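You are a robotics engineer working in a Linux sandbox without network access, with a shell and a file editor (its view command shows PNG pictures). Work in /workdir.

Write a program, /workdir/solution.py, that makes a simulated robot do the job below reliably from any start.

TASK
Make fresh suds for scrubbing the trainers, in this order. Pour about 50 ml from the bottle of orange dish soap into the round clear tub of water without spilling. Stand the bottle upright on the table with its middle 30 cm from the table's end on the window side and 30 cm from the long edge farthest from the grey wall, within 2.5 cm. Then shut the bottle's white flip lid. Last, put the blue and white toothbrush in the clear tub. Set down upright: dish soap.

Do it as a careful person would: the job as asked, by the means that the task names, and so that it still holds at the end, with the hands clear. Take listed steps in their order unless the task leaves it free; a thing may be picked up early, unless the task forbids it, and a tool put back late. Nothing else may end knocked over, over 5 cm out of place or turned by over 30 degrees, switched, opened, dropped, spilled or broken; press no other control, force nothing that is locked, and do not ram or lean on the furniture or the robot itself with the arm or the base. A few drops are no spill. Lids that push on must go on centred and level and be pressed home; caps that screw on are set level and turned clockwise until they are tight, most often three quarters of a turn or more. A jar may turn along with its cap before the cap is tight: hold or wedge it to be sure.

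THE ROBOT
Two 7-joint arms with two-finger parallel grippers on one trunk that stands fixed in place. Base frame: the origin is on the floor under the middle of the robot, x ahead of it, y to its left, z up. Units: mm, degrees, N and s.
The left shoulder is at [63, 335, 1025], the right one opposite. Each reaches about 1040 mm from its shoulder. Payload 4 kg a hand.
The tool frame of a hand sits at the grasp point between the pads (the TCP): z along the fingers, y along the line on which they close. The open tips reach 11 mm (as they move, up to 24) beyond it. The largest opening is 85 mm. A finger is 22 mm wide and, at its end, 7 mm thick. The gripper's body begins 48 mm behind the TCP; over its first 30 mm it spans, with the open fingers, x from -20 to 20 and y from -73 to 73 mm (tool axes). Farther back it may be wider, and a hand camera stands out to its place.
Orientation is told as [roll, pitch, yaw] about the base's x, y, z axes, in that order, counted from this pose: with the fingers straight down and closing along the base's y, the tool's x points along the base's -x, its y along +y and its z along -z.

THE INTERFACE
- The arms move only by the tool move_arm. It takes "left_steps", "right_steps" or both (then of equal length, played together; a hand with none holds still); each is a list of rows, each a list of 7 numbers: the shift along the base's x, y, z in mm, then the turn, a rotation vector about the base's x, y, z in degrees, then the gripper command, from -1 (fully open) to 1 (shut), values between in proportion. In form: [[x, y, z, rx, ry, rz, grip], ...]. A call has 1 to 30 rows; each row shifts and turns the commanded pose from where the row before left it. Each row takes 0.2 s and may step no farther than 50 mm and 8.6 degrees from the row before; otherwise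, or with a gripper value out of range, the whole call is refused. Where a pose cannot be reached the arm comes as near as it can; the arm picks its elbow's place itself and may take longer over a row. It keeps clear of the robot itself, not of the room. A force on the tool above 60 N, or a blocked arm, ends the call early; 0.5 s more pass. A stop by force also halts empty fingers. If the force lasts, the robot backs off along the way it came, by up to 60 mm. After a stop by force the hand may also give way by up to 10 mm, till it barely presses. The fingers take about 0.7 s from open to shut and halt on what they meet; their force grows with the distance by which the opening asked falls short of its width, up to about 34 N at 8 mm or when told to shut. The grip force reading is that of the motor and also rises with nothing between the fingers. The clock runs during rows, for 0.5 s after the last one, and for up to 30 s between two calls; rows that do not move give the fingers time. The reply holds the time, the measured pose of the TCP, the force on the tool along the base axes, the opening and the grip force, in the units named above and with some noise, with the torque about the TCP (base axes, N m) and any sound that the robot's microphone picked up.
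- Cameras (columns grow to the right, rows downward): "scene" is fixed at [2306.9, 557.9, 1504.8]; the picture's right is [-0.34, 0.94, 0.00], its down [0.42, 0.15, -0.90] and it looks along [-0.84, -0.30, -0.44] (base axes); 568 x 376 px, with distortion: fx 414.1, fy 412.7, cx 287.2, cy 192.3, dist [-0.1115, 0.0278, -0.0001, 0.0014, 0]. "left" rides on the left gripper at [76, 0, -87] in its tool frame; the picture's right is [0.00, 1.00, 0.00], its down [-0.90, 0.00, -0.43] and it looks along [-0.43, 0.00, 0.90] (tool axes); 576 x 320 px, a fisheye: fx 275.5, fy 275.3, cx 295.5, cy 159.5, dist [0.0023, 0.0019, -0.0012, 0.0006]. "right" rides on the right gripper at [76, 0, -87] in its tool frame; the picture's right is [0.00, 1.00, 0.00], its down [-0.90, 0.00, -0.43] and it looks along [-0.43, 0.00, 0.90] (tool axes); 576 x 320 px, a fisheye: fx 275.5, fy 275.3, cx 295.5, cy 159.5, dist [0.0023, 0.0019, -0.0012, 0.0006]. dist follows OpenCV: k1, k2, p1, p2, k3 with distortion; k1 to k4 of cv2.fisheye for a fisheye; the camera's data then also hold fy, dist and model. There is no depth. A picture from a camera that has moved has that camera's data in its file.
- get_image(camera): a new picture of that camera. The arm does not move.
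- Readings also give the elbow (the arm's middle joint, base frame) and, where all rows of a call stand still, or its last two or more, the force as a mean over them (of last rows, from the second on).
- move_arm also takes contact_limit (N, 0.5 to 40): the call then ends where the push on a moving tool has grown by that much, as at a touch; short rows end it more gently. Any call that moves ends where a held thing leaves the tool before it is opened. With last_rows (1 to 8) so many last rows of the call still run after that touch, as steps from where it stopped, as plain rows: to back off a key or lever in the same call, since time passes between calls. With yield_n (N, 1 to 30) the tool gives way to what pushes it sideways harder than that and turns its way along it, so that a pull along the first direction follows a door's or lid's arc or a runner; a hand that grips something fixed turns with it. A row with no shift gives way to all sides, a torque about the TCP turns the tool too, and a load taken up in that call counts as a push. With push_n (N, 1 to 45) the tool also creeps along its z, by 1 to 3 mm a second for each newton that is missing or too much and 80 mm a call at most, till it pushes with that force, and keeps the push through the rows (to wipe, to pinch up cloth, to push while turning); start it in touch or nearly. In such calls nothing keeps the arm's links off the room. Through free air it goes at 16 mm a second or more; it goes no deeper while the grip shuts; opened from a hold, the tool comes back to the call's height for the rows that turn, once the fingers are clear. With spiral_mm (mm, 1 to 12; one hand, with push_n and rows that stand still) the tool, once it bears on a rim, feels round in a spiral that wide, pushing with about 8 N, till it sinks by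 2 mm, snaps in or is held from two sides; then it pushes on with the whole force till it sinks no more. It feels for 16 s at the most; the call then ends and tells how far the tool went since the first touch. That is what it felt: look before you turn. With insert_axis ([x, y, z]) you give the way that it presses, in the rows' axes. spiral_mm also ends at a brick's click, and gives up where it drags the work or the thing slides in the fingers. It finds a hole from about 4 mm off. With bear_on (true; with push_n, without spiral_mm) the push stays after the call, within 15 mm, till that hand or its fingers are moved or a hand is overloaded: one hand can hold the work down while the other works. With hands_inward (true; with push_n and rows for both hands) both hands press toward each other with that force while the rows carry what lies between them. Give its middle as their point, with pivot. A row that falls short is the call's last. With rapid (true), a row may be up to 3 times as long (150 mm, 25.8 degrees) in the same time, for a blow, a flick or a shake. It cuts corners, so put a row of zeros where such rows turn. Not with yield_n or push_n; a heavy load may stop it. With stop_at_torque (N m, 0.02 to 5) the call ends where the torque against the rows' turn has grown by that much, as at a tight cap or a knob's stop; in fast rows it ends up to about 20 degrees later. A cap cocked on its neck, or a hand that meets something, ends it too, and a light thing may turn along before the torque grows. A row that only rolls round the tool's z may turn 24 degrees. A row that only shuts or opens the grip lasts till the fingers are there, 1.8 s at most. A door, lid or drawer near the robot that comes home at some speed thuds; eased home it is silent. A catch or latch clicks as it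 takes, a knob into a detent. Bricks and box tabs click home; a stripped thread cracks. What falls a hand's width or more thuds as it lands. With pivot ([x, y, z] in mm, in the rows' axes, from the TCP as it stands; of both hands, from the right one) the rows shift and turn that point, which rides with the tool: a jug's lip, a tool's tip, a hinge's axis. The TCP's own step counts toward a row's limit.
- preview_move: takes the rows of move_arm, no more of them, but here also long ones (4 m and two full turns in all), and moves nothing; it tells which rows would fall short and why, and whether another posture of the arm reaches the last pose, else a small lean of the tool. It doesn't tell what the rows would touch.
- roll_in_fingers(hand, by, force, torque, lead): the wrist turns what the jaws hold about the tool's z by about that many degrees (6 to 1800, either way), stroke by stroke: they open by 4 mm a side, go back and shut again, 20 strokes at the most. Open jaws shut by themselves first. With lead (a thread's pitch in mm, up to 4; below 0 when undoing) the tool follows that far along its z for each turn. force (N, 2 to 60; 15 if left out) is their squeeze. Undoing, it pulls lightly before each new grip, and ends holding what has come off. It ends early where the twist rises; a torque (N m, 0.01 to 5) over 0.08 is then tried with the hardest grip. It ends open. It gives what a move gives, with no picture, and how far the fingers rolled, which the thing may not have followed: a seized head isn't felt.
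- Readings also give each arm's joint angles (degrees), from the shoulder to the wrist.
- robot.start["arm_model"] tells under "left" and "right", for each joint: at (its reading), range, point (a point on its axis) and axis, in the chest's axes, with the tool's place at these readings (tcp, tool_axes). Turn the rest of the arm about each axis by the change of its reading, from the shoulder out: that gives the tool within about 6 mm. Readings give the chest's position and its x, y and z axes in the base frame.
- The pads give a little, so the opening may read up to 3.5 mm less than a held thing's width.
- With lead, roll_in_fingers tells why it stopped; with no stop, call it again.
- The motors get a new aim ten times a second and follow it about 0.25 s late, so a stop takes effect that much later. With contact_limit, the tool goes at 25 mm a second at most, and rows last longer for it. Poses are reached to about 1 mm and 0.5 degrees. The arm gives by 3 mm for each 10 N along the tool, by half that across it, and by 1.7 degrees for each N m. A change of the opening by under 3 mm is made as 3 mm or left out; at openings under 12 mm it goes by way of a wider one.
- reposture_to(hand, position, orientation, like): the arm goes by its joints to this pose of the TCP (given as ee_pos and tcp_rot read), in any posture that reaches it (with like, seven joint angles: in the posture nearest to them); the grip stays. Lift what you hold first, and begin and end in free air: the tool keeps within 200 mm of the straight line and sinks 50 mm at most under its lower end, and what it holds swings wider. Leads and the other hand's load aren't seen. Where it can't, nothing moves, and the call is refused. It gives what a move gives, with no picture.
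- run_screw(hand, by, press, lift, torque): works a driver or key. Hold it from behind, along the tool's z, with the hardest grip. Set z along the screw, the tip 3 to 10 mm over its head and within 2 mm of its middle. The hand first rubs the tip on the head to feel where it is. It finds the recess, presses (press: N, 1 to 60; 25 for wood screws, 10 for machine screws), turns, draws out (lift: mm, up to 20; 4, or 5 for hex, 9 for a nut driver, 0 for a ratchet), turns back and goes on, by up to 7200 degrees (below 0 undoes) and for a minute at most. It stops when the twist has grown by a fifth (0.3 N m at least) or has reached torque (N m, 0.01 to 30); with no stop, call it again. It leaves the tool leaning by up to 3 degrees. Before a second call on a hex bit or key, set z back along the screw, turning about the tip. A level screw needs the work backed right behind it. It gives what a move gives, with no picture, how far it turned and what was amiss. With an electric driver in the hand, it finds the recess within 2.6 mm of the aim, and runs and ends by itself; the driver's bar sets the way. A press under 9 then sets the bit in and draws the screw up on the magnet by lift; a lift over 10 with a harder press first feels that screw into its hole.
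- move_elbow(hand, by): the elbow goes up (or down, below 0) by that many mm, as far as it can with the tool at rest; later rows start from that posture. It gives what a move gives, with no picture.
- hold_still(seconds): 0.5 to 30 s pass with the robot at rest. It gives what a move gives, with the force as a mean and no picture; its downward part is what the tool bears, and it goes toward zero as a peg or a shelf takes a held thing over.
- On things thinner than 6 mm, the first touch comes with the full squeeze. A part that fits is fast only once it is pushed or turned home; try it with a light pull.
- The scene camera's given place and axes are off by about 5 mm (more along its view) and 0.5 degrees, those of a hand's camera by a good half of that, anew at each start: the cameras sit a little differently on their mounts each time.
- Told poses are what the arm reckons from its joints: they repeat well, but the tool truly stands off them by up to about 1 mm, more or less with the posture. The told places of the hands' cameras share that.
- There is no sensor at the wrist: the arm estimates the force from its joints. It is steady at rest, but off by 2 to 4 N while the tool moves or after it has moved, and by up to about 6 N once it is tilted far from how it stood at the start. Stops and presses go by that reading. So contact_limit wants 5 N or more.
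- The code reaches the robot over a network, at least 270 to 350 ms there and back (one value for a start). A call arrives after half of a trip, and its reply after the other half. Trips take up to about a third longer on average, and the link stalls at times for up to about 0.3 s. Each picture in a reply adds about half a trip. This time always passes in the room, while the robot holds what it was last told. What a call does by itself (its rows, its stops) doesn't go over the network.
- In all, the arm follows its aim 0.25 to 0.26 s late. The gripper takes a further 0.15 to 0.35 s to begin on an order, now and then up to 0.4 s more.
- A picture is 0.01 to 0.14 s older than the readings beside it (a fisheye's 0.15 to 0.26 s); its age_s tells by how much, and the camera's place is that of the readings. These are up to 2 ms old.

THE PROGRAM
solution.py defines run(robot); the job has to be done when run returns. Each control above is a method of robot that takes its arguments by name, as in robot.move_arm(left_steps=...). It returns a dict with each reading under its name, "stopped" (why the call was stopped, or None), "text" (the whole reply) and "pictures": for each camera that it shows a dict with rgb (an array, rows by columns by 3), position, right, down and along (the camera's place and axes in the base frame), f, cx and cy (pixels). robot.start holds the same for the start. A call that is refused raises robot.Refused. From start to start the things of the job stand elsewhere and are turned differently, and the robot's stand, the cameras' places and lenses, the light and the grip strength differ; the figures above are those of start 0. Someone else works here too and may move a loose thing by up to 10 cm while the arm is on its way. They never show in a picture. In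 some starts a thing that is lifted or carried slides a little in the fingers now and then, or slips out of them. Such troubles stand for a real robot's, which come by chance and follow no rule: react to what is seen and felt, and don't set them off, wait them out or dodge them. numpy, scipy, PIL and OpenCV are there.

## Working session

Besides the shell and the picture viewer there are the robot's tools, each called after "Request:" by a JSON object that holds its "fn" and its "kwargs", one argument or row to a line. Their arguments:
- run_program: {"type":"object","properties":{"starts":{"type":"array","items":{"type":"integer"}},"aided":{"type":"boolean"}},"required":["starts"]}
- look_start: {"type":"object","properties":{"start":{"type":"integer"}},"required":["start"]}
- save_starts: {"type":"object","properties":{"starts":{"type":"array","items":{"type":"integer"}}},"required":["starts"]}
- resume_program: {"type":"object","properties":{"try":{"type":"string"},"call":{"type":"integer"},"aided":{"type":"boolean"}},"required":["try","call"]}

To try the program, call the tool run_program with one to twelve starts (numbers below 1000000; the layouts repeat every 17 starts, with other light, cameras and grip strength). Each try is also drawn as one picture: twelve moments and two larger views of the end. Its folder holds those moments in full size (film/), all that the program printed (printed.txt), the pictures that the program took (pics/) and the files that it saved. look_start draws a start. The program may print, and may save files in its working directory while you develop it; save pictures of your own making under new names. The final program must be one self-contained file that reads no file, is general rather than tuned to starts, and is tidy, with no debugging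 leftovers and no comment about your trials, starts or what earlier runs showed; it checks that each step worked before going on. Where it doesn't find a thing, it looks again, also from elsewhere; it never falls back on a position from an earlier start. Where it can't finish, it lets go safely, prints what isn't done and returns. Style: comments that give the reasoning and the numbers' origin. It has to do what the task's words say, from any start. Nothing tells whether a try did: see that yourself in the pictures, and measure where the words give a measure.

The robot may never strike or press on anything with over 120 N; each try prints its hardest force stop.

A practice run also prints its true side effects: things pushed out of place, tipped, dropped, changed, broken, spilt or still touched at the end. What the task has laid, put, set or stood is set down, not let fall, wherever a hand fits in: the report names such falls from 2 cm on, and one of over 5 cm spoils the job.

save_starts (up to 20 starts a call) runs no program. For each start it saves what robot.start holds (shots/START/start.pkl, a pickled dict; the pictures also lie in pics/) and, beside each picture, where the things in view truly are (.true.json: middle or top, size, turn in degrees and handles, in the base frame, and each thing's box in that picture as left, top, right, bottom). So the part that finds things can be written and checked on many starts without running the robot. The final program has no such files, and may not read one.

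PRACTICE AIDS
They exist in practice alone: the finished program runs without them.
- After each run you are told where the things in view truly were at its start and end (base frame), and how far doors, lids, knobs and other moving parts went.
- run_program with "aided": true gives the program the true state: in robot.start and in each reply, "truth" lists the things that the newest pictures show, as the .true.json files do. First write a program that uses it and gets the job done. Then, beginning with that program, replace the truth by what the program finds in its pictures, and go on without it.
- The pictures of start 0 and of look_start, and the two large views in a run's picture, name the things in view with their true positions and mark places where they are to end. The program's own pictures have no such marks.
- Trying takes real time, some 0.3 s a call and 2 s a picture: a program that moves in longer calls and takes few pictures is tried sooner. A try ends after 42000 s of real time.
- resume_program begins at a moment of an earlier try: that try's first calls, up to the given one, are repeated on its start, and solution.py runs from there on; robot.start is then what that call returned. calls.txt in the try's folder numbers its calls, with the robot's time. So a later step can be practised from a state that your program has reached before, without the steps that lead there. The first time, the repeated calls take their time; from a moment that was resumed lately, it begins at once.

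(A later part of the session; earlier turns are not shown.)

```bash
        self.bottle = self.bottle._replace(foot=place, heading=heading - hold.askew)

    # --- Pouring

    def measure(self, settle):
        """Show the bottle end-on to the right camera, and read its level.

        Against the pale wall and from just under the surface, the level is a sharp
        line. The foot's height also tells how far the bottle has slid.
        """
        hold = self.holds[self.left]
        eye = MEETING - 230 * toward(MEETING_HEADING) + UP * (self.bottle.level - 30)
        lookouts = [looking(eye + UP * up, eye + UP * (up - 60) + 230 * toward(MEETING_HEADING))
                    for up in (0, -15, 15)]
        if gap_between(self.right.pose, lookouts[0]) > 150:
            self.right.move(shifted(lookouts[0], UP * 100), lookouts[0])
        self.left.move(holding(MEETING, MEETING_HEADING - 180, hold))
        self.left.wait(settle)
        foot, level = self.search(self.right, "the soap's level",
                                  lambda view: read_level(view, MEETING, MEETING_HEADING), lookouts)
        self.holds[self.left] = hold._replace(height=hold.height + MEETING[2] - foot)
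        return level

    def pour_once(self, level, amount):
        """Take the bottle to the tub, pour about that much and right it again."""
        left, right, hold = self.left, self.right, self.holds[self.left]
        for _ in range(4):
            heading = plan_pour(self.tub, hold, self.posts)
            tip = partial(tipped, self.tub, heading, hold)
            upright = shifted(tip(0), UP * (CARRY + hold.height - SPOUT_OVER_TABLE))
            way = [upright, shifted(tip(45), UP * 90), tip(70)]   # nothing runs before 85
            left.move(upright)
            lookouts = [looking(self.tub - 300 * toward(side) + UP * 450, self.tub + UP * 130)
                        for side in (65, 45, 80)]
            if gap_between(right.pose, lookouts[0]) > 150:
                right.move(shifted(right.pose, UP * 100), lookouts[0])
            try:
                left.move(*way[1:], spin=25)
                # The tub is looked for at the last moment, in case it has been moved.
                aimed_at = self.tub
                self.tub = self.search(right, "the tub", lambda view: find_tub(view, aimed_at, 140),
                                       lookouts)
                if apart(self.tub, aimed_at) < 16:
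                    return self.pulse(tip, *plan_pulse(level, amount))
            finally:
                left.move(*way[::-1], spin=25)
        raise Trouble("the tub does not stay in one place")

    def pulse(self, tip, onset, beyond, rows):
        """Tip the bottle past the onset and back in one call, which no delay can stretch."""
        arm = self.left
        arm.move(tip(onset - 5), spin=12)
        arm.wait(1.5)   # the thick soap creeps up to the neck
        tilts = [onset] + [onset + beyond] * (rows + 1) + [onset, onset - 7, onset - 14]
        axes = [arm.pose.axes] + [tip(tilt).axes for tilt in tilts]
        stopped = arm.play([np.r_[0, 0, 0, turn_between(*pair)] for pair in zip(axes, axes[1:])])
        if stopped:
            raise Trouble(f"the pour was cut short ({stopped})")
        arm.wait(1.5)   # the last drops fall while the spout is over the tub

    def pour_soap(self):
        self.survey()
        self.retry(self.fetch_bottle, 4)
        self.pass_bottle(self.right, self.left, POUR_HEIGHT)
        full = level = self.measure(settle=1)
        # Soap can be added but not taken back, so each pour aims a little short.
        for _ in range(4):
            self.pour_once(level, 0.96 * (DOSE - self.poured))
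            level = self.measure(settle=22)   # so long the film takes to run off the wall
            self.poured = (full - level) * ML_PER_MM
            if self.poured > 0.87 * DOSE:
                break
        print(f"The level has sunk by {full - level:.1f} mm: {self.poured:.0f} ml are poured.")
        if abs(self.poured - DOSE) > 0.2 * DOSE:
            return f"{self.poured:.0f} ml were poured instead of {DOSE:.0f}"

    # --- Standing the bottle and shutting it

    def stand_bottle(self):
        """Stand the bottle at its place, and put it there again if it is seen elsewhere.

        Half the tolerance is kept for the error in seeing the table's corner.
        """
        if self.left in self.holds:
            self.take_bottle_back()
        for _ in range(3):
            if self.right in self.holds:
                self.set_down(self.right, self.goal, range(45, -1, -3))
            view = self.look_at_bottle()
            if apart(self.bottle.foot, self.goal) < PLACE_TOLERANCE / 2:
                return view
            self.retry(self.fetch_bottle)
        raise Trouble("the bottle does not stay at its place")

    def press_lid(self):
        """Fold the lid over with the shut fingertips, and press it until it clicks."""
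        arm = self.right
        front, angle = find_lid(self.stand_bottle(), self.bottle)
        hinge = self.bottle.foot - HINGE_OUT * toward(front) + UP * HINGE_UP

        def fingertip(heading, ahead, up):
            # The tips' lower edge is 24 mm past the TCP and 11 mm under it.
            axes = pointing(heading, 20)
            return Pose(hinge + ahead * toward(front) + UP * up - axes @ (-11, 0, 24), axes)

        headings = [heading for heading in range(-45, 76, 3)
                    if in_reach("right", fingertip(heading, 28, 0))]
        tip = partial(fingertip, min(headings, key=lambda heading: abs(wrap(heading - front))))
        # The tips start 36 mm behind the lid and meet it 28 mm from its hinge. They end
        # over its far half, 10 mm past the bottle's axis and well within its foot.
        start = tip(28 * cos(angle) - 36 * sin(angle), 28 * sin(angle) + 36 * cos(angle))
        arm.grip(SHUT)
        try:
            arm.move(backed(start, 40), start, speed=120)
            arm.heard = ""
            arm.move(tip(-14, 28), tip(28, 24), speed=30)
            for force in (15, 25, 35, 40):   # no harder than its catch needs
                arm.feel(-UP * 22, force, step=1.5)
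                if "click" in arm.heard:
                    return
                if arm.pose.at[2] < tip(28, 0).at[2]:
                    break
            raise Trouble("the lid did not click")
        finally:
            clear = tip(28, 55)
            arm.move(clear, speed=40)
            arm.move(backed(clear, 90))
            arm.grip(OPEN)

    def shut_lid(self):
        self.retry(self.press_lid)
        _, angle = find_lid(self.stand_bottle(), self.bottle)
        if angle > 45:
            return f"the lid clicked but looks {angle:.0f} degrees open"

    # --- The toothbrush

    def brush_in_tub(self, view):
        """Whether the toothbrush is seen lying on the rim with its head in the tub."""
        height = BRUSH_TIP_IN[1] - 4 + BRUSH_BLUE * sin(BRUSH_SLOPE)
        brush = find_brush(view, self.tub, 130, height, BRUSH_SLOPE)
        return brush is not None and apart(brush.tip, self.tub) < TUB_RIM

    def move_brush(self):
        arm = self.left

        def finder(view):
            brush = find_brush(view, (660, 300), 260)
            return brush and (brush, view)

        self.tub = self.search(arm, "the tub", lambda view: find_tub(view, self.tub, 140),
                               LOOKOUTS["left"])
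        brush, view = self.search(arm, "the toothbrush", finder, LOOKOUTS["left"])
        laces = {from_tip: lace_beside(view, brush, from_tip) for from_tip in range(95, 156, 15)}
        pick, carry, put = plan_brush(brush, self.tub, self.posts, laces)
        try:
            arm.jaws = jaws_for(36)   # 11 mm to spare each side, and little room for a lace
            arm.move(shifted(pick, UP * SPRAYER_TOP), backed(pick, 90))
            # A last look from here tells whether it is still there, and is truer sideways.
            seen = find_brush(arm.look(), pick.at, 30)
            if (seen is None or apart(seen.tip, brush.tip) > 20
                    or abs(wrap(seen.heading - brush.heading)) > 8):
                raise Trouble("the toothbrush is no longer where it was")
            across = toward(seen.heading + 90)
            pick = shifted(pick, across * ((seen.tip - pick.at) @ across))
            arm.move(backed(pick, 15), speed=120)
            arm.move(pick, speed=40)
            arm.grip(SHUT)
            arm.move(shifted(pick, UP * 12), speed=40)
            if not BRUSH_RADIUS < arm.read("width") < 2.5 * BRUSH_RADIUS:
                raise Trouble(f"the fingers closed to {arm.read('width'):.0f} mm, not on the toothbrush")
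            arm.move(*carry, speed=120, spin=30)
            arm.move(put, speed=50)
            arm.grip(jaws_for(26))
            arm.move(backed(put, 70), speed=80)
        except Trouble:
            if arm.jaws == SHUT and arm.read("width") > BRUSH_RADIUS:
                arm.move(carry[0], pick, speed=60)   # it is laid back, not let fall
            arm.grip(jaws_for(36))
            arm.move(Pose(above(arm.pose.at, SPRAYER_TOP + 25), arm.pose.axes), speed=120)
            raise
        finally:
            arm.move(LOOKOUTS["left"][0])
            arm.grip(OPEN)
        self.search(arm, "the toothbrush in the tub", lambda view: self.brush_in_tub(view) or None,
                    LOOKOUTS["left"][:2])

    def put_brush(self):
        self.left.reposture(LOOKOUTS["left"][0], like=[20, 10, 20, 95, 0, 55, 0])
        self.retry(self.move_brush, 4)
        self.stand_bottle()   # a last look: it must not have been moved meanwhile

    # --- Giving up

    def free_hands(self):
        """Stand the bottle if a hand still has it, so that nothing is let fall."""
        for arm in list(self.holds):
            if not self.has_bottle(arm):
                arm.grip(OPEN)
                del self.holds[arm]
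        if self.left in self.holds:
            try:
                self.take_bottle_back()
            except Trouble:   # the cloth is bare between the tub and the table's left edge
                self.set_down(self.left, self.tub + (0, 150, 0), range(-30, 1, 5))
        if self.right in self.holds:
            self.set_down(self.right, self.goal, range(45, -1, -3))


def run(robot):
    job = Job(robot)
    steps = [("pouring the soap", job.pour_soap),
             ("standing the bottle", lambda: job.stand_bottle() and None),
             ("shutting the lid", job.shut_lid),
             ("putting the toothbrush in the tub", job.put_brush)]
    for done, (name, step) in enumerate(steps):
        try:
            flaw = step()
        except Trouble as trouble:
            print(f"Stopped: {trouble}.")
            print("Not done: " + "; ".join(name for name, _ in steps[done:]) + ".")
            try:
                job.free_hands()
            except Trouble as further:
                print(f"The bottle could not be set down: {further}.")
            return
        print(f"Not as asked: {name}: {flaw}." if flaw else f"Done: {name}.")
E
cat > dev/tail_dry.py <<'E'


# ---- DEV ONLY: no tilt
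_tipped=tipped
def tipped(tub,heading,hold,tilt):
    p=_tipped(tub,heading,hold,0 if tilt!=95 else 95)
    return p if tilt in(0,95) else shifted(p,UP*60)
def _pulse(self,tip,*a): say('PULSE',a); self.fake=15
Job.pulse=_pulse
_measure=Job.measure
def _m(self,settle):
    l=_measure(self,1); say('LEVEL',l,self.holds[self.left]); return l-getattr(self,'fake',0)
Job.measure=_m
E
cat > dev/tail_log.py <<'E'


# ---- DEV ONLY: log finders
def _wrapf(n):
    f=globals()[n]
    def g(*a,**k):
        r=f(*a,**k); say('   >',n,str(r if n!='plan_brush' else (r.pick.at,r.put.at,r.pick.axes[:,2],r.put.axes[:,2],a[3])).replace('\n','').replace('np.float64','').replace('array',''),'fit',_LAST[0]); return r
    globals()[n]=g
_LAST=[None]; _bf=best_fit
def best_fit(*a,**k):
    r=_bf(*a,**k); _LAST[0]=(np.round(r[0],1).tolist(),round(r[1],2)); return r
np.set_printoptions(precision=1,suppress=True,legacy='1.25')
for _n in('find_goal','find_bottle','find_lid','find_tub','find_sprayer','find_brush','read_level','plan_fetch','plan_pour','plan_pulse','plan_brush'): _wrapf(_n)
E
cat > dev/build.sh <<'E'
#!/bin/sh
cd /workdir
cat dev/p1_base.py > solution.py; printf '\n' >> solution.py; cat dev/p2_see.py dev/p3_job.py >> solution.py
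case "$1" in dry) cat dev/tail_dry.py dev/tail_log.py dev/tail_spy.py >> solution.py;; spy) cat dev/tail_log.py dev/tail_spy.py >> solution.py;; esac
python3 -m py_compile solution.py
E
sed -i "s/+open('dev\/p2_see.py').read())/+open('dev\/p2_see.py').read()+open('dev\/p3_job.py').read())/" dev/env.py
sed -i 's/^import pickle as _pk/import pickle as _pk, time/' dev/tail_spy.py
sed -i 's/^import sys;/import sys,time;/' dev/env.py
tail -c 300 dev/p1_base.py | cat -A | tail -4; sh dev/build.sh dry
cat > dev/t5.py <<'E'
exec(open('dev/env.py').read())
for s,(P,T) in shots().items():
    tub=above(T['clear water tub']['centre']); off=tub[:2]-[703,249]; b=T['blue toothbrush']; d=T['dish soap bottle']
    x,y=np.array([576,108])+off
    posts=[(x,y,42,160)]+[(*placed(x,y,100,a,0,0)[:2],16,235) for a in(-35,0,35)]
    br=Brush(above(np.array(b['centre'])+92*toward(b['yaw']),7),b['yaw'])
    o=[]
    for laces in({g:0 for g in range(95,156,15)},{155:0}):
        t0=time.time(); WAY=[]; bm=brush_moves
        def brush_moves(*a):
            r=bm(*a); WAY.append((a[2:],r)); return r
        try:
            p=plan_brush(br,tub,posts,laces); w=next(a for a,r in WAY if r is p)
            o.append((w,round(clearance(np.vstack([hand_balls('left',q) for q in along_path([p.pick,*p.carry,p.put])]),posts)),round(twist(p.pick)),round(twist(p.put)),round(time.time()-t0,1)))
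        except Trouble as e: o.append('X')
        brush_moves=bm
    print(s,plan_fetch(Bottle(above(d['centre']),d['yaw'],100),posts)[1].askew,plan_pour(tub,Hold(105,0),posts),o)
for l in(85,100,120): print([np.round(plan_pulse(l,a),1) for a in(48,20,8)])
E
python3 dev/t5.py
```

```text
    def look(self):$
        return View(self.call("get_image", camera=self.side)["pictures"][self.side])$
$
$
0 0 -30 [((125, -1, 12, 120, 0), 40, 133, 128, 1.7), ((155, -1, 12, 120, 0), 66, 130, 126, 0.4)]
1 -26 -30 [((125, -1, 0, 105, 0), 40, 92, 118, 0.1), ((155, 1, 0, 105, 0), 54, -92, -64, 0.0)]
2 -2 -30 [((95, -1, 0, 75, 0), 12, -73, 82, 1.8), 'X']
3 0 -30 [((155, 1, 0, 75, 15), 72, 32, -100, 0.2), ((155, 1, 0, 75, 15), 72, 32, -100, 0.0)]
4 -28 -30 [((155, 1, 0, 60, 0), 46, -39, -105, 0.1), ((155, 1, 0, 60, 0), 46, -39, -105, 0.0)]
5 -24 -30 [((140, 1, 0, 120, 15), 38, 84, -45, 0.2), ((155, 1, 0, 210, -30), 35, 86, 23, 0.3)]
6 0 -30 [((125, 1, 0, 105, 0), 40, -91, -62, 0.0), ((155, 1, 0, 105, 0), 59, -94, -64, 0.0)]
8 -2 -30 [((110, 1, 0, 75, 0), 44, 31, -85, 0.0), ((155, 1, 0, 105, 0), 66, 34, -60, 0.0)]
9 0 -30 [((95, -1, 0, 90, 0), 14, -56, 98, 1.8), ((155, 1, -12, 210, -30), 15, 123, 5, 0.4)]
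10 -24 -30 [((125, -1, 12, 60, 0), 39, 132, 68, 1.5), ((155, 1, 24, 135, 0), 63, -57, -43, 0.4)]
11 0 -30 [((125, -1, 12, 120, 0), 39, 133, 128, 1.5), ((155, -1, 12, 120, 0), 65, 130, 126, 0.3)]
12 0 -30 [((110, 1, 0, 75, 0), 47, 12, -81, 0.0), ((155, 1, 0, 90, 0), 75, 13, -70, 0.0)]
13 -26 -30 [((125, 1, 0, 105, 0), 40, 21, -62, 0.0), ((155, 1, 0, 105, 0), 59, 22, -64, 0.0)]
14 -12 -30 [((95, -1, 0, 60, 15), 13, -82, 76, 1.1), 'X']
15 -26 -30 [((155, 1, 0, 60, 0), 46, -42, -105, 0.1), ((155, 1, 0, 60, 0), 46, -42, -105, 0.0)]
16 -6 -30 [((110, -1, 0, 60, 0), 49, 95, 78, 0.1), ((155, 1, 0, 60, 0), 64, -89, -105, 0.1)]
[array([93.5,  5.2,  7. ]), array([93.5,  5.2,  2. ]), array([93.5,  5.2,  0. ])]
[array([91.9,  5.2,  7. ]), array([91.9,  5.2,  2. ]), array([91.9,  5.2,  0. ])]
[array([89.8,  5.2,  7. ]), array([89.8,  5.2,  2. ]), array([89.8,  5.2,  0. ])]
```

```bash
cd /workdir && cat dev/build.sh && wc -l dev/p*.py && ls runs | tail -20
```

```text
#!/bin/sh
cd /workdir
cat dev/p1_base.py > solution.py; printf '\n' >> solution.py; cat dev/p2_see.py dev/p3_job.py >> solution.py
case "$1" in dry) cat dev/tail_dry.py dev/tail_log.py dev/tail_spy.py >> solution.py;; spy) cat dev/tail_log.py dev/tail_spy.py >> solution.py;; esac
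python3 -m py_compile solution.py
  294 dev/p1_base.py
  288 dev/p2_see.py
  579 dev/p3_job.py
 1161 total
002_start1
003_start12
004_start1
005_start1
006_start12
007_start12
008_start3
009_start3
010_start3
011_start0
011_start1
011_start14
011_start2
011_start4
011_start9
```

```bash
cd /workdir && cat dev/p1_base.py
```

```text
"""Make fresh suds: pour the soap, stand the bottle, shut its lid, put the toothbrush in the tub.

The bottle and its place are on the robot's right and the tub is on its left, too
far across for the loaded right arm. So the right hand fetches the bottle and
passes it to the left, which pours while the right hand's camera finds the tub and
reads the soap's level. The right hand takes the bottle back, stands it and shuts
the lid. The left hand then moves the toothbrush.

Every place comes from this run's pictures; only the sizes of the things and of
the robot are known beforehand. Units: mm, degrees, N, s and ml, in the base frame.
A heading is an angle about the vertical, counted from the base's x toward its y.
"""
import itertools
import math
import warnings
from collections import namedtuple
from functools import partial

import cv2
import numpy as np
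from scipy.spatial.transform import Rotation

# --- The task's own figures
DOSE = 50.0
FROM_EDGES = 300.0
PLACE_TOLERANCE = 25.0

# --- Measured sizes of the table and the things; heights count from a thing's foot.
TABLE = 720.0
BOTTLE_LONG, BOTTLE_SHORT = 42.0, 27.0   # half axes of its oval section
WALL = 1.3
SOAP_FLOOR = 5.5                         # the soap shows from here up
SHOULDER = 200.0                         # the wall is straight up to here
ML_PER_MM = math.pi * (BOTTLE_LONG - WALL) * (BOTTLE_SHORT - WALL) / 1000
CAP_RADIUS, CAP_FOOT, SPOUT = 16.5, 226.5, 254.0
HINGE_OUT, HINGE_UP = 18.5, 248.0        # the lid's hinge lies on the oval's long axis
LID_THICKNESS = 10.0
TUB_RIM, TUB_FLOOR, TUB_HEIGHT = 68.0, 50.0, 57.0   # two radii and the height
BRUSH_LENGTH, BRUSH_RADIUS = 184.0, 7.0
BRUSH_BLUE = 125.0                       # from the head's tip to the blue handle's middle
SPRAYER_TOP = 235.0                      # the tallest thing near the job but the bottle

# --- How the soap runs
# Tipped over its broad side, the bottle begins to pour when the soap stands just
# over the spout. By its shape that takes 0.104 degrees less for each mm of fill.
ONSET_EMPTY, ONSET_PER_MM = 102.3, 0.104
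# As from any small hole, the flow grows as the root of the head, and so of the
# tilt beyond the onset: this many ml a second at one degree (by weighing).
FLOW = 13.7

# --- The robot
SHOULDERS = {"left": np.array([60.0, 330.0, 1025.0]), "right": np.array([60.0, -330.0, 1025.0])}
WRIST = 310.0                            # from the TCP back to the wrist's middle
REACH = 712.0                            # shoulder to wrist; the straight arm spans 734
LOADED_LEVER = 1280.0                    # a tenth less than the shoulder's motor can hold up
EYE = np.array([76.0, 0.0, -87.0])       # a hand's camera, in the tool frame
EYE_SLANT = 25.5                         # it looks this far toward the fingers
OPENING = 85.0
OPEN, SHUT = -1.0, 1.0
ROW_TIME = 0.2
UP = np.array([0.0, 0.0, 1.0])
FINGERS_DOWN = np.diag([-1.0, 1.0, -1.0])   # the tool's axes at roll = pitch = yaw = 0

# The hand as balls (x, y, z, radius in the tool frame): body, wrist, linkage,
# fingers, camera, camera bracket and the box on the side opposite the camera.
HAND_BALLS = np.array(
    [(0, 0, z, 39) for z in range(-115, -250, -30)] + [(0, 0, -275, 52), (0, 0, -310, 55)]
    + [(0, y, -70, 27) for y in (-45, 0, 45)] + [(0, y, -30, 20) for y in (-42, 42)]
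    + [(0, y, 0, 15) for y in (-32, 32)] + [(81, 0, -101, 21)]
    + [(56, y, -158, 19) for y in (-32, 0, 32)] + [(-45, 0, -102, 24)], float)

Pose = namedtuple("Pose", "at axes")     # the TCP, and the tool's x, y, z as columns


class Trouble(Exception):
    """A step did not go as it should; the text says what was seen or felt."""


# ------------------------------------------------------------------ geometry

def sin(angle):
    return np.sin(np.radians(angle))


def cos(angle):
    return np.cos(np.radians(angle))


def wrap(angle, period=360.0):
    return (angle + period / 2) % period - period / 2


def unit(vector):
    return np.asarray(vector, float) / np.linalg.norm(vector)


def toward(heading):
    return np.array([cos(heading), sin(heading), 0.0])


def heading_of(vector):
    return math.degrees(math.atan2(vector[1], vector[0]))


def above(place, height=0.0):
    """The point that high over the table at a place."""
    return np.array([place[0], place[1], TABLE + height])


def apart(one, other):
    return math.hypot(one[0] - other[0], one[1] - other[1])


def rotation(axis, angle):
    return Rotation.from_rotvec(unit(axis) * angle, degrees=True).as_matrix()


def turn_between(first, second):
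    return Rotation.from_matrix(second @ first.T).as_rotvec(degrees=True)


def tool_axes(x, z):
    return np.column_stack([x, np.cross(z, x), z])


def jaws_for(opening):
    return 1 - 2 * opening / OPENING


def pointing(heading, dip):
    """Fingers along a heading and that far below level, the camera on top."""
    ahead = toward(heading)
    return tool_axes(ahead * sin(dip) + UP * cos(dip), ahead * cos(dip) - UP * sin(dip))


def looking(eye, target, top=UP):
    """The pose that puts the hand's camera at eye, with top at the picture's top."""
    along = unit(np.subtract(target, eye))
    top = unit(top - along * (along @ top))
    axes = tool_axes(top * cos(EYE_SLANT) - along * sin(EYE_SLANT),
                     along * cos(EYE_SLANT) + top * sin(EYE_SLANT))
    return Pose(np.asarray(eye, float) - axes @ EYE, axes)


def shifted(pose, by):
    return Pose(pose.at + by, pose.axes)


def backed(pose, distance):
    return shifted(pose, -distance * pose.axes[:, 2])


def between(first, second, share):
    turn = Rotation.from_rotvec(share * turn_between(first.axes, second.axes), degrees=True)
    return Pose(first.at + share * (second.at - first.at), turn.as_matrix() @ first.axes)


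def gap_between(first, second):
    """How far two poses differ; a degree counts as the 2 mm that it makes across a hand."""
    turn = turn_between(first.axes, second.axes)
    return max(np.linalg.norm(first.at - second.at), 2 * np.linalg.norm(turn))


def in_reach(side, pose, loaded=False):
    """Whether the arm gets to a pose and, loaded with the bottle, can hold it.

    The shoulder bears the arm's own weight, centred near the wrist, and that of
    hand and bottle, which is about three quarters of it.
    """
    shoulder, wrist = SHOULDERS[side], backed(pose, WRIST).at
    lever = apart(wrist, shoulder) + 0.75 * apart(pose.at, shoulder)
    return np.linalg.norm(wrist - shoulder) <= REACH and (not loaded or lever <= LOADED_LEVER)


def hand_balls(side, pose):
    """The hand and the near half of the forearm, which leads toward the shoulder."""
    wrist = backed(pose, WRIST).at
    back = unit(SHOULDERS[side] - wrist)
    forearm = [[*(wrist + back * step), 50 + step / 5] for step in (60, 120, 180)]
    return np.vstack([np.c_[pose.at + HAND_BALLS[:, :3] @ pose.axes.T, HAND_BALLS[:, 3]], forearm])


def clearance(balls, posts):
    """The least gap between balls and upright posts (x, y, radius, height)."""
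    if not len(posts):
        return math.inf
    posts = np.asarray(posts)
    beside = np.linalg.norm(balls[:, None, :2] - posts[:, :2], axis=2) - posts[:, 2]
    over = balls[:, 2:3] - TABLE - posts[:, 3]
    gaps = np.where((beside > 0) & (over > 0), np.hypot(beside, over), np.maximum(beside, over))
    return float((gaps - balls[:, 3:]).min())


# ------------------------------------------------------------------ the arms

class Arm:
    """One arm, told in poses instead of rows. Both arms share the newest readings."""

    def __init__(self, robot, side, readings):
        self.robot, self.side, self.readings = robot, side, readings
        self.jaws = OPEN
        self.heard = ""

    def read(self, name):
        return self.readings[f"{self.side}_{name}"]

    @property
    def pose(self):
        turned = Rotation.from_euler("xyz", self.read("tcp_rot"), degrees=True).as_matrix()
        return Pose(np.array(self.read("ee_pos")), turned @ FINGERS_DOWN)

    def call(self, control, **arguments):
        try:
            reply = getattr(self.robot, control)(**arguments)
        except self.robot.Refused as refusal:
            raise Trouble(f"the {self.side} arm refused {control}: {refusal}") from None
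        self.readings.update(reply)
        self.heard += str(reply.get("heard", ""))
        return reply

    def play(self, rows, **options):
        """Play rows, 30 to a call. Returns why they were stopped, or None."""
        rows = [[*map(float, row), self.jaws] for row in rows]
        for first in range(0, len(rows), 30):
            steps = {f"{self.side}_steps": rows[first:first + 30]}
            stopped = self.call("move_arm", **steps, **options)["stopped"]
            if stopped:
                return stopped
        return None

    def rows_through(self, poses, speed, spin):
        """Straight legs that begin and end gently, so that soap doesn't slosh."""
        rows, last = [], self.pose
        for pose in poses:
            leg = np.r_[pose.at - last.at, turn_between(last.axes, pose.axes)]
            seconds = max(np.linalg.norm(leg[:3]) / speed, np.linalg.norm(leg[3:]) / spin)
            count = max(math.ceil(seconds / ROW_TIME), 1)
            shares = np.ones(count) if count < 4 else np.r_[1, 2, [3] * (count - 2), 2, 1]
            rows += [leg * share for share in shares / shares.sum()]
            last = pose
        return rows

    def move(self, *poses, speed=200.0, spin=38.0):
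        """Go through poses in free air, and check that the hand got there.

        Rows shift the commanded pose. After a press that lies beyond the measured
        one, so a second, short move may be needed.
        """
        stopped = self.play(self.rows_through(poses, speed, spin))
        if not stopped and gap_between(self.pose, poses[-1]) > 2:
            stopped = self.play(self.rows_through(poses[-1:], 40, 10))
        miss = gap_between(self.pose, poses[-1])
        if stopped or miss > 6:
            raise Trouble(f"the {self.side} hand ended {miss:.0f} mm off its aim "
                          f"({stopped or 'not stopped'})")

    def feel(self, shift, force, step=3.0):
        """Creep along a shift until it takes that force. Returns whether it did."""
        count = math.ceil(np.linalg.norm(shift) / step)
        return bool(self.play([np.r_[shift / count, 0, 0, 0]] * count, contact_limit=force))

    def grip(self, jaws):
        """Work the fingers and return their opening."""
        self.jaws = jaws
        self.play([np.zeros(6)])
        return self.read("width")

    def camera_forward(self):
        """Roll the hanging hand until its last joint is at mid-range.

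        That puts the camera on the side away from the shoulder and leaves the
        joint half a turn of play either way.
        """
        model = self.robot.start["arm_model"][self.side]
        sense = np.sign(np.dot(model["axis"][6], model["tool_axes"][2]))
        roll = -sense * self.read("joint angles")[6]
        count = math.ceil(abs(roll) / 20) or 1   # pure rolls may turn 24 degrees a row
        self.play([np.r_[0, 0, 0, self.pose.axes[:, 2] * roll / count]] * count)

    def reposture(self, pose, like):
        with warnings.catch_warnings():          # any of the equal Euler triples will do
            warnings.simplefilter("ignore")
            angles = Rotation.from_matrix(pose.axes @ FINGERS_DOWN).as_euler("xyz", degrees=True)
        self.call("reposture_to", hand=self.side, position=pose.at.tolist(),
                  orientation=angles.tolist(), like=like)
        self.move(pose)

    def wait(self, seconds):
        self.call("hold_still", seconds=seconds)

    def look(self):
        return View(self.call("get_image", camera=self.side)["pictures"][self.side])
```

```bash
cd /workdir && cat dev/p2_see.py
```

```text
# ------------------------------------------------------------------ seeing
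#
# Each thing is found by laying its known shape over a picture and seeking the
# place where the shape's outline meets the right steps in colour. A fit scores up
# to 1; it is believed above a mark midway between a thing's score and clutter's.

BLACK = 4.3   # the logarithm of a quarter of full brightness

Bottle = namedtuple("Bottle", "foot heading level")   # the heading of its long axis
Brush = namedtuple("Brush", "tip heading")            # it points with its head


class View:
    """A picture from a hand's fisheye camera, and the way from points to its pixels."""

    def __init__(self, picture):
        self.eye = np.array(picture["position"], float)
        self.axes = np.array([picture["right"], picture["down"], picture["along"]], float)
        self.focal = np.array([picture["f"], picture["fy"]])
        self.centre = np.array([picture["cx"], picture["cy"]])
        self.bend = [*picture["dist"][::-1], 1.0]
        # Logarithms turn shade, exposure and colour cast into offsets, which drop
        # out of a step; the 8 keeps the grain of dark parts small.
        rgb = cv2.GaussianBlur(np.asarray(picture["rgb"], np.float32), (0, 0), 0.6)
        self.colour = np.log(rgb + 8)
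        red, green, blue = self.colour.transpose(2, 0, 1)
        self.light = (red + green + blue) / 3
        self.warm = red - blue
        self.green = green - (red + blue) / 2
        # Orange has its green midway between its red and blue. The yellow tub, the
        # green tray and the red pot are warm too, but far from that.
        off_hue = np.maximum(abs(self.green - 0.02) - 0.05, 0)
        self.orange = np.clip(self.warm - 4 * off_hue, -0.1, 0.7) * (self.light > BLACK)
        # Likewise the toothbrush is cold without being green like the basin on the floor.
        self.blue = np.clip(-self.warm - 2 * np.maximum(self.green - 0.2, 0), -0.1, 1.0)

    def pixels(self, spots):
        seen = (np.asarray(spots) - self.eye) @ self.axes.T
        aside = np.hypot(seen[..., 0], seen[..., 1]) + 1e-9
        angle = np.arctan2(aside, seen[..., 2])
        scale = angle * np.polyval(self.bend, angle ** 2) / aside
        return self.centre + self.focal * seen[..., :2] * scale[..., None]

    def at(self, image, spots):
        """An image's values where points show in it; NaN outside the picture."""
        pixels = self.pixels(spots).astype(np.float32)
        values = cv2.remap(image, pixels.reshape(-1, *pixels.shape[-2:]), None, cv2.INTER_LINEAR,
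                           borderValue=(np.nan,) * 3)
        return values.reshape(pixels.shape[:-1] + image.shape[2:])

    def mean(self, image, spots):
        return np.nan_to_num(self.at(image, spots)).mean(axis=-1)

    def step(self, image, inner, outer, plain):
        """How plainly an image falls across an outline, from -1 to 1.

        Of a colour image, any change counts. No point counts for much more than a
        plain step, so that a long faint edge beats a short strong one.
        """
        fall = np.nan_to_num(self.at(image, inner) - self.at(image, outer))
        if image.ndim == 3:
            fall = np.linalg.norm(fall, axis=-1)
        return np.tanh(fall / plain).mean(axis=-1)


def placed(x, y, heading, ahead, left, z):
    """Points given ahead of and to the left of a place that faces along a heading."""
    return np.stack(np.broadcast_arrays(x + ahead * cos(heading) - left * sin(heading),
                                        y + ahead * sin(heading) + left * cos(heading), z), axis=-1)


def circle(count):
    return np.arange(count) * 360.0 / count


def both_sides(count):
    return np.resize([1.0, -1.0], count)


def best_fit(score, guess, spread, rounds=14):
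    """The parameters within guess +- spread that score best, and that score.

    A cloud of candidates is scored at once. The best of them breed the next cloud
    by steps as large as their own differences, so it shrinks as they come to agree.
    """
    random = np.random.default_rng(0)
    guess, spread = np.asarray(guess, float), np.asarray(spread, float)
    cloud = guess + spread * random.uniform(-1, 1, (5000, len(guess)))
    for _ in range(rounds):
        scores = score(*cloud.T[..., None])
        best = cloud[np.argsort(-scores)[:40]]
        parent, one, other = best[random.integers(len(best), size=(3, 300))]
        brood = parent + (one - other) * random.uniform(0.1, 0.7, (300, 1))
        cloud = np.vstack([best, np.clip(brood, guess - spread, guess + spread)])
    return best[0], float(scores.max())


def find_goal(view):
    """Where the bottle is to stand, or None.

    The window is behind the robot and the grey wall on its left, so the measures
    count from the table's near right corner. There the brown floor is warmer than
    the lilac cloth along both edges.
    """
    along = np.linspace(10, 280, 28)

    def score(x, y, heading):
        spot = partial(placed, x, y, heading, z=TABLE)
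        return np.mean([view.step(view.warm, floor, cloth, 0.1) for gap in (3, 10, 25)
                        for floor, cloth in ((spot(along, -gap), spot(along, gap)),
                                             (spot(-gap, along), spot(gap, along)))], axis=0)

    corner, fit = best_fit(score, [520, -500, 0], [220, 250, 12])
    return placed(*corner, FROM_EDGES, FROM_EDGES, TABLE) if fit > 0.62 else None


def bottle_outline(view, x, y, heading, level):
    """How well a bottle that stands there and is filled so far fits a picture."""
    eye = placed(0, 0, -heading, view.eye[0] - x, view.eye[1] - y, 0)
    along = np.linspace(-0.95, 0.95, 12)

    def edge(image, plain, oval, part, low, high=None):
        # An oval's sides show where the lines of sight graze it.
        ahead, left = eye[..., 0] / oval[0], eye[..., 1] / oval[1]
        graze = np.degrees(np.arccos(1 / np.hypot(ahead, left).clip(1)))
        turn, upward = {"near": (graze * along, -1), "far": (180 + (180 - graze) * along, 1),
                        "sides": (graze * both_sides(len(along)), 0)}[part]
        angle = np.degrees(np.arctan2(left, ahead)) + turn
        height = low if high is None else low + (high - low) * (along + 1) / 2

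        def rim(out):
            return placed(x, y, heading, (oval[0] + out) * cos(angle),
                          (oval[1] + out) * sin(angle), TABLE + height + upward * out)

        return sum(view.step(image, rim(-gap), rim(gap), plain) for gap in (1.2, 3.5)) / 2

    # The soap's surface is the plainest part, but could lie anywhere along the line
    # of sight; the foot and the cap, whose heights are known, fix the distance.
    wall, cap = np.array([BOTTLE_LONG, BOTTLE_SHORT]), (CAP_RADIUS, CAP_RADIUS)
    return (0.25 * edge(view.orange, 0.25, wall - WALL, "far", level)
            + 0.15 * edge(view.colour, 0.2, wall - WALL, "near", level)
            + 0.15 * edge(view.orange, 0.2, wall - WALL, "sides", SOAP_FLOOR, level)
            + 0.15 * edge(view.colour, 0.2, wall, "sides", level, SHOULDER)
            + 0.15 * edge(view.colour, 0.2, wall - WALL, "near", WALL)
            + 0.10 * edge(view.colour, 0.3, cap, "near", CAP_FOOT)
            + 0.05 * edge(view.colour, 0.3, cap, "sides", CAP_FOOT, HINGE_UP))


def find_bottle(view, guess, spread):
    """The bottle, if it stands upright within spread of a guess; else None."""
    def orange_patch(x, y):
        ring = partial(placed, x, y, circle(18), left=0, z=TABLE + 60)
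        return view.step(view.orange, ring(15), ring(70), 0.4)

    near, _ = best_fit(orange_patch, guess[:2], [spread, spread], rounds=3)
    (x, y, heading, level), fit = best_fit(partial(bottle_outline, view),
                                           [*near, 0, 105], [40, 40, 100, 65])
    return Bottle(above((x, y)), heading, level) if fit > 0.56 else None


def find_lid(view, bottle):
    """The heading from the lid's hinge across the cap, and how far the lid stands open."""
    def score(front, x, y, angle):
        def ring(radius):
            out = HINGE_OUT + radius * cos(circle(24))
            return placed(x, y, front, out * cos(angle) - LID_THICKNESS * sin(angle) - HINGE_OUT,
                          radius * sin(circle(24)),
                          TABLE + HINGE_UP + out * sin(angle) + LID_THICKNESS * cos(angle))

        rim = sum(view.step(view.colour, ring(CAP_RADIUS - gap), ring(CAP_RADIUS + gap), 0.2)
                  for gap in (1.0, 2.5)) / 2
        tint = np.ptp(view.at(view.colour, ring(CAP_RADIUS / 2)), axis=-1)   # white has none
        return rim - 2 * np.nan_to_num(tint, nan=1).mean(axis=-1)

    fits = {front: best_fit(partial(score, front), [*bottle.foot[:2], 75], [4, 4, 75], rounds=6)
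            for front in (bottle.heading, bottle.heading + 180)}
    front = max(fits, key=lambda heading: fits[heading][1])
    return front, fits[front][0][2]


def find_tub(view, guess, spread):
    """The middle of the clear tub's foot, or None.

    Its rim is paler and less blue than the cloth, and has no colour of its own. What
    it holds is darker than its wall, with soap in it or without.
    """
    def score(x, y):
        def ring(radius, height):
            return placed(x, y, circle(36), radius, 0, TABLE + height)

        rim, cloth = ring(TUB_RIM + 1, TUB_HEIGHT), ring(TUB_RIM + 9, TUB_HEIGHT)
        wall, water = ring(TUB_FLOOR + 14, 25), ring(TUB_FLOOR, 25)
        steps = (view.step(view.light, rim, cloth, 0.1) + view.step(view.warm, rim, cloth, 0.05)
                 + view.step(view.light, wall, water, 0.1))
        return steps / 3 - view.mean(abs(view.green), rim)

    place, fit = best_fit(score, guess[:2], [spread, spread], rounds=8)
    return above(place) if fit > 0.38 else None


def find_sprayer(views, guess, spread):
    """The sprayer as posts (x, y, radius, height) to keep clear of, or None.

    Its black head is a bar 98 mm long on a collar. One picture leaves the height of
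    a black patch open, so a point counts only if it is black in every view.
    """
    def score(x, y, heading):
        def black(ahead, left, height):
            spots = placed(x, y, heading, ahead, left, TABLE + height)
            light = np.max([view.at(view.light, spots) for view in views], axis=0)
            return np.nan_to_num((BLACK + 0.3 - light) / 0.5).clip(0, 1).mean(axis=-1)

        return (0.7 * black(np.linspace(-40, 40, 12), 3 * both_sides(12), SPRAYER_TOP - 13)
                + 0.3 * black(0, 0, np.linspace(180, 205, 4))
                - black(62 * cos(circle(18)), 20 * sin(circle(18)), SPRAYER_TOP - 7))

    (x, y, heading), fit = best_fit(score, [*guess[:2], 0], [spread, spread, 100])
    head = [(*placed(x, y, heading, ahead, 0, 0)[:2], 16, SPRAYER_TOP) for ahead in (-35, 0, 35)]
    # The body, 34 mm in radius, stands 8 mm toward one of the head's ends.
    return [(x, y, 42, 160), *head] if fit > 0.6 else None


def find_brush(view, guess, spread, height=BRUSH_RADIUS, slope=0.0):
    """The toothbrush, with the middle of its handle that high and its head down a slope."""
    def blue_patch(x, y):
        return view.mean(view.blue, placed(x, y, circle(12), 7 + 3 * both_sides(12), 0,
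                                           TABLE + height))

    def score(x, y, heading):
        def line(ahead, left=0):
            return placed(x, y, heading, ahead * cos(slope), left,
                          TABLE + height - ahead * sin(slope))

        # From the handle's middle: blue to 57 mm either way, a white inlay toward
        # the tail, and the white neck from 57 to 97 mm toward the head.
        handle, side = np.linspace(-50, 50, 12), both_sides(12)
        neck, thumb, inlay = 77 + handle / 3, 30 + handle / 3, -17 + handle / 3
        return (2 * view.step(view.blue, line(handle, 4 * side), line(handle, 12 * side), 0.5)
                + 2 * view.step(view.blue, line(handle), line(handle, 25 * side), 0.5)
                + view.step(view.blue, line(52 * side), line(62 * side), 0.5)
                + view.step(view.light, line(neck), line(neck, 9 * side), 0.2)
                + view.step(view.blue, line(thumb), line(inlay), 0.3)) / 7

    near, _ = best_fit(blue_patch, guess[:2], [spread, spread], rounds=4)
    # One end at a time, since the handle alone fits nearly as well the wrong way round.
    middle, _ = best_fit(score, [*near, 0], [60, 60, 200])
    (x, y, heading), fit = max((best_fit(score, middle + [0, 0, turn], [12, 12, 6], rounds=6)
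                                for turn in (0, 180)), key=lambda found: found[1])
    tip = placed(x, y, heading, BRUSH_BLUE * cos(slope), 0,
                 TABLE + height - BRUSH_BLUE * sin(slope))
    return Brush(tip, heading) if fit > 0.45 else None


def lace_beside(view, brush, from_tip):
    """The share of the fingers' ground beside the toothbrush that is not bare cloth."""
    def ground(along, aside):
        ahead, left = np.meshgrid(-along, np.r_[aside, -aside])
        return view.at(view.warm, placed(*brush.tip[:2], brush.heading, ahead, left, TABLE + 2))

    # The beige lace is warmer than the cloth, which is most of what lies around.
    cloth = np.nanpercentile(ground(np.arange(0, BRUSH_LENGTH, 4), np.arange(15, 60, 4)), 35)
    under = ground(from_tip + np.arange(-15, 16, 2), np.arange(10, 27, 2))
    return float(np.mean(under > cloth + 0.12))


def read_level(view, place, heading):
    """A held bottle's foot height and soap level from an end-on picture, or None.

    Up the bottle's near end the soap is one unbroken orange stretch. Its length
    gives the level however the bottle may have slid in the fingers.
    """
    half = BOTTLE_LONG - WALL
    heights = view.eye[2] + np.arange(-190, 70, 0.25)
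    strip = placed(*place[:2], heading, -half, np.linspace(-7, 7, 15), heights[:, None])
    orange = np.median(np.nan_to_num(view.at(view.orange, strip)), axis=1)
    full = np.percentile(orange, 88)
    ends = np.flatnonzero(np.diff(np.r_[False, orange > 0.55 * full, False])).reshape(-1, 2)
    if full < 0.25:
        return None
    low, high = ends[np.argmax(ends[:, 1] - ends[:, 0])]
    bottom, top = heights[low], heights[high - 1]
    if top < view.eye[2]:   # seen from above, the upper edge is the surface's far end
        distance = apart(view.eye, place)
        top = view.eye[2] + (top - view.eye[2]) * (distance + half) / (distance - half)
    foot = bottom - SOAP_FLOOR
    return (foot, top - foot) if top - bottom > 15 else None
```

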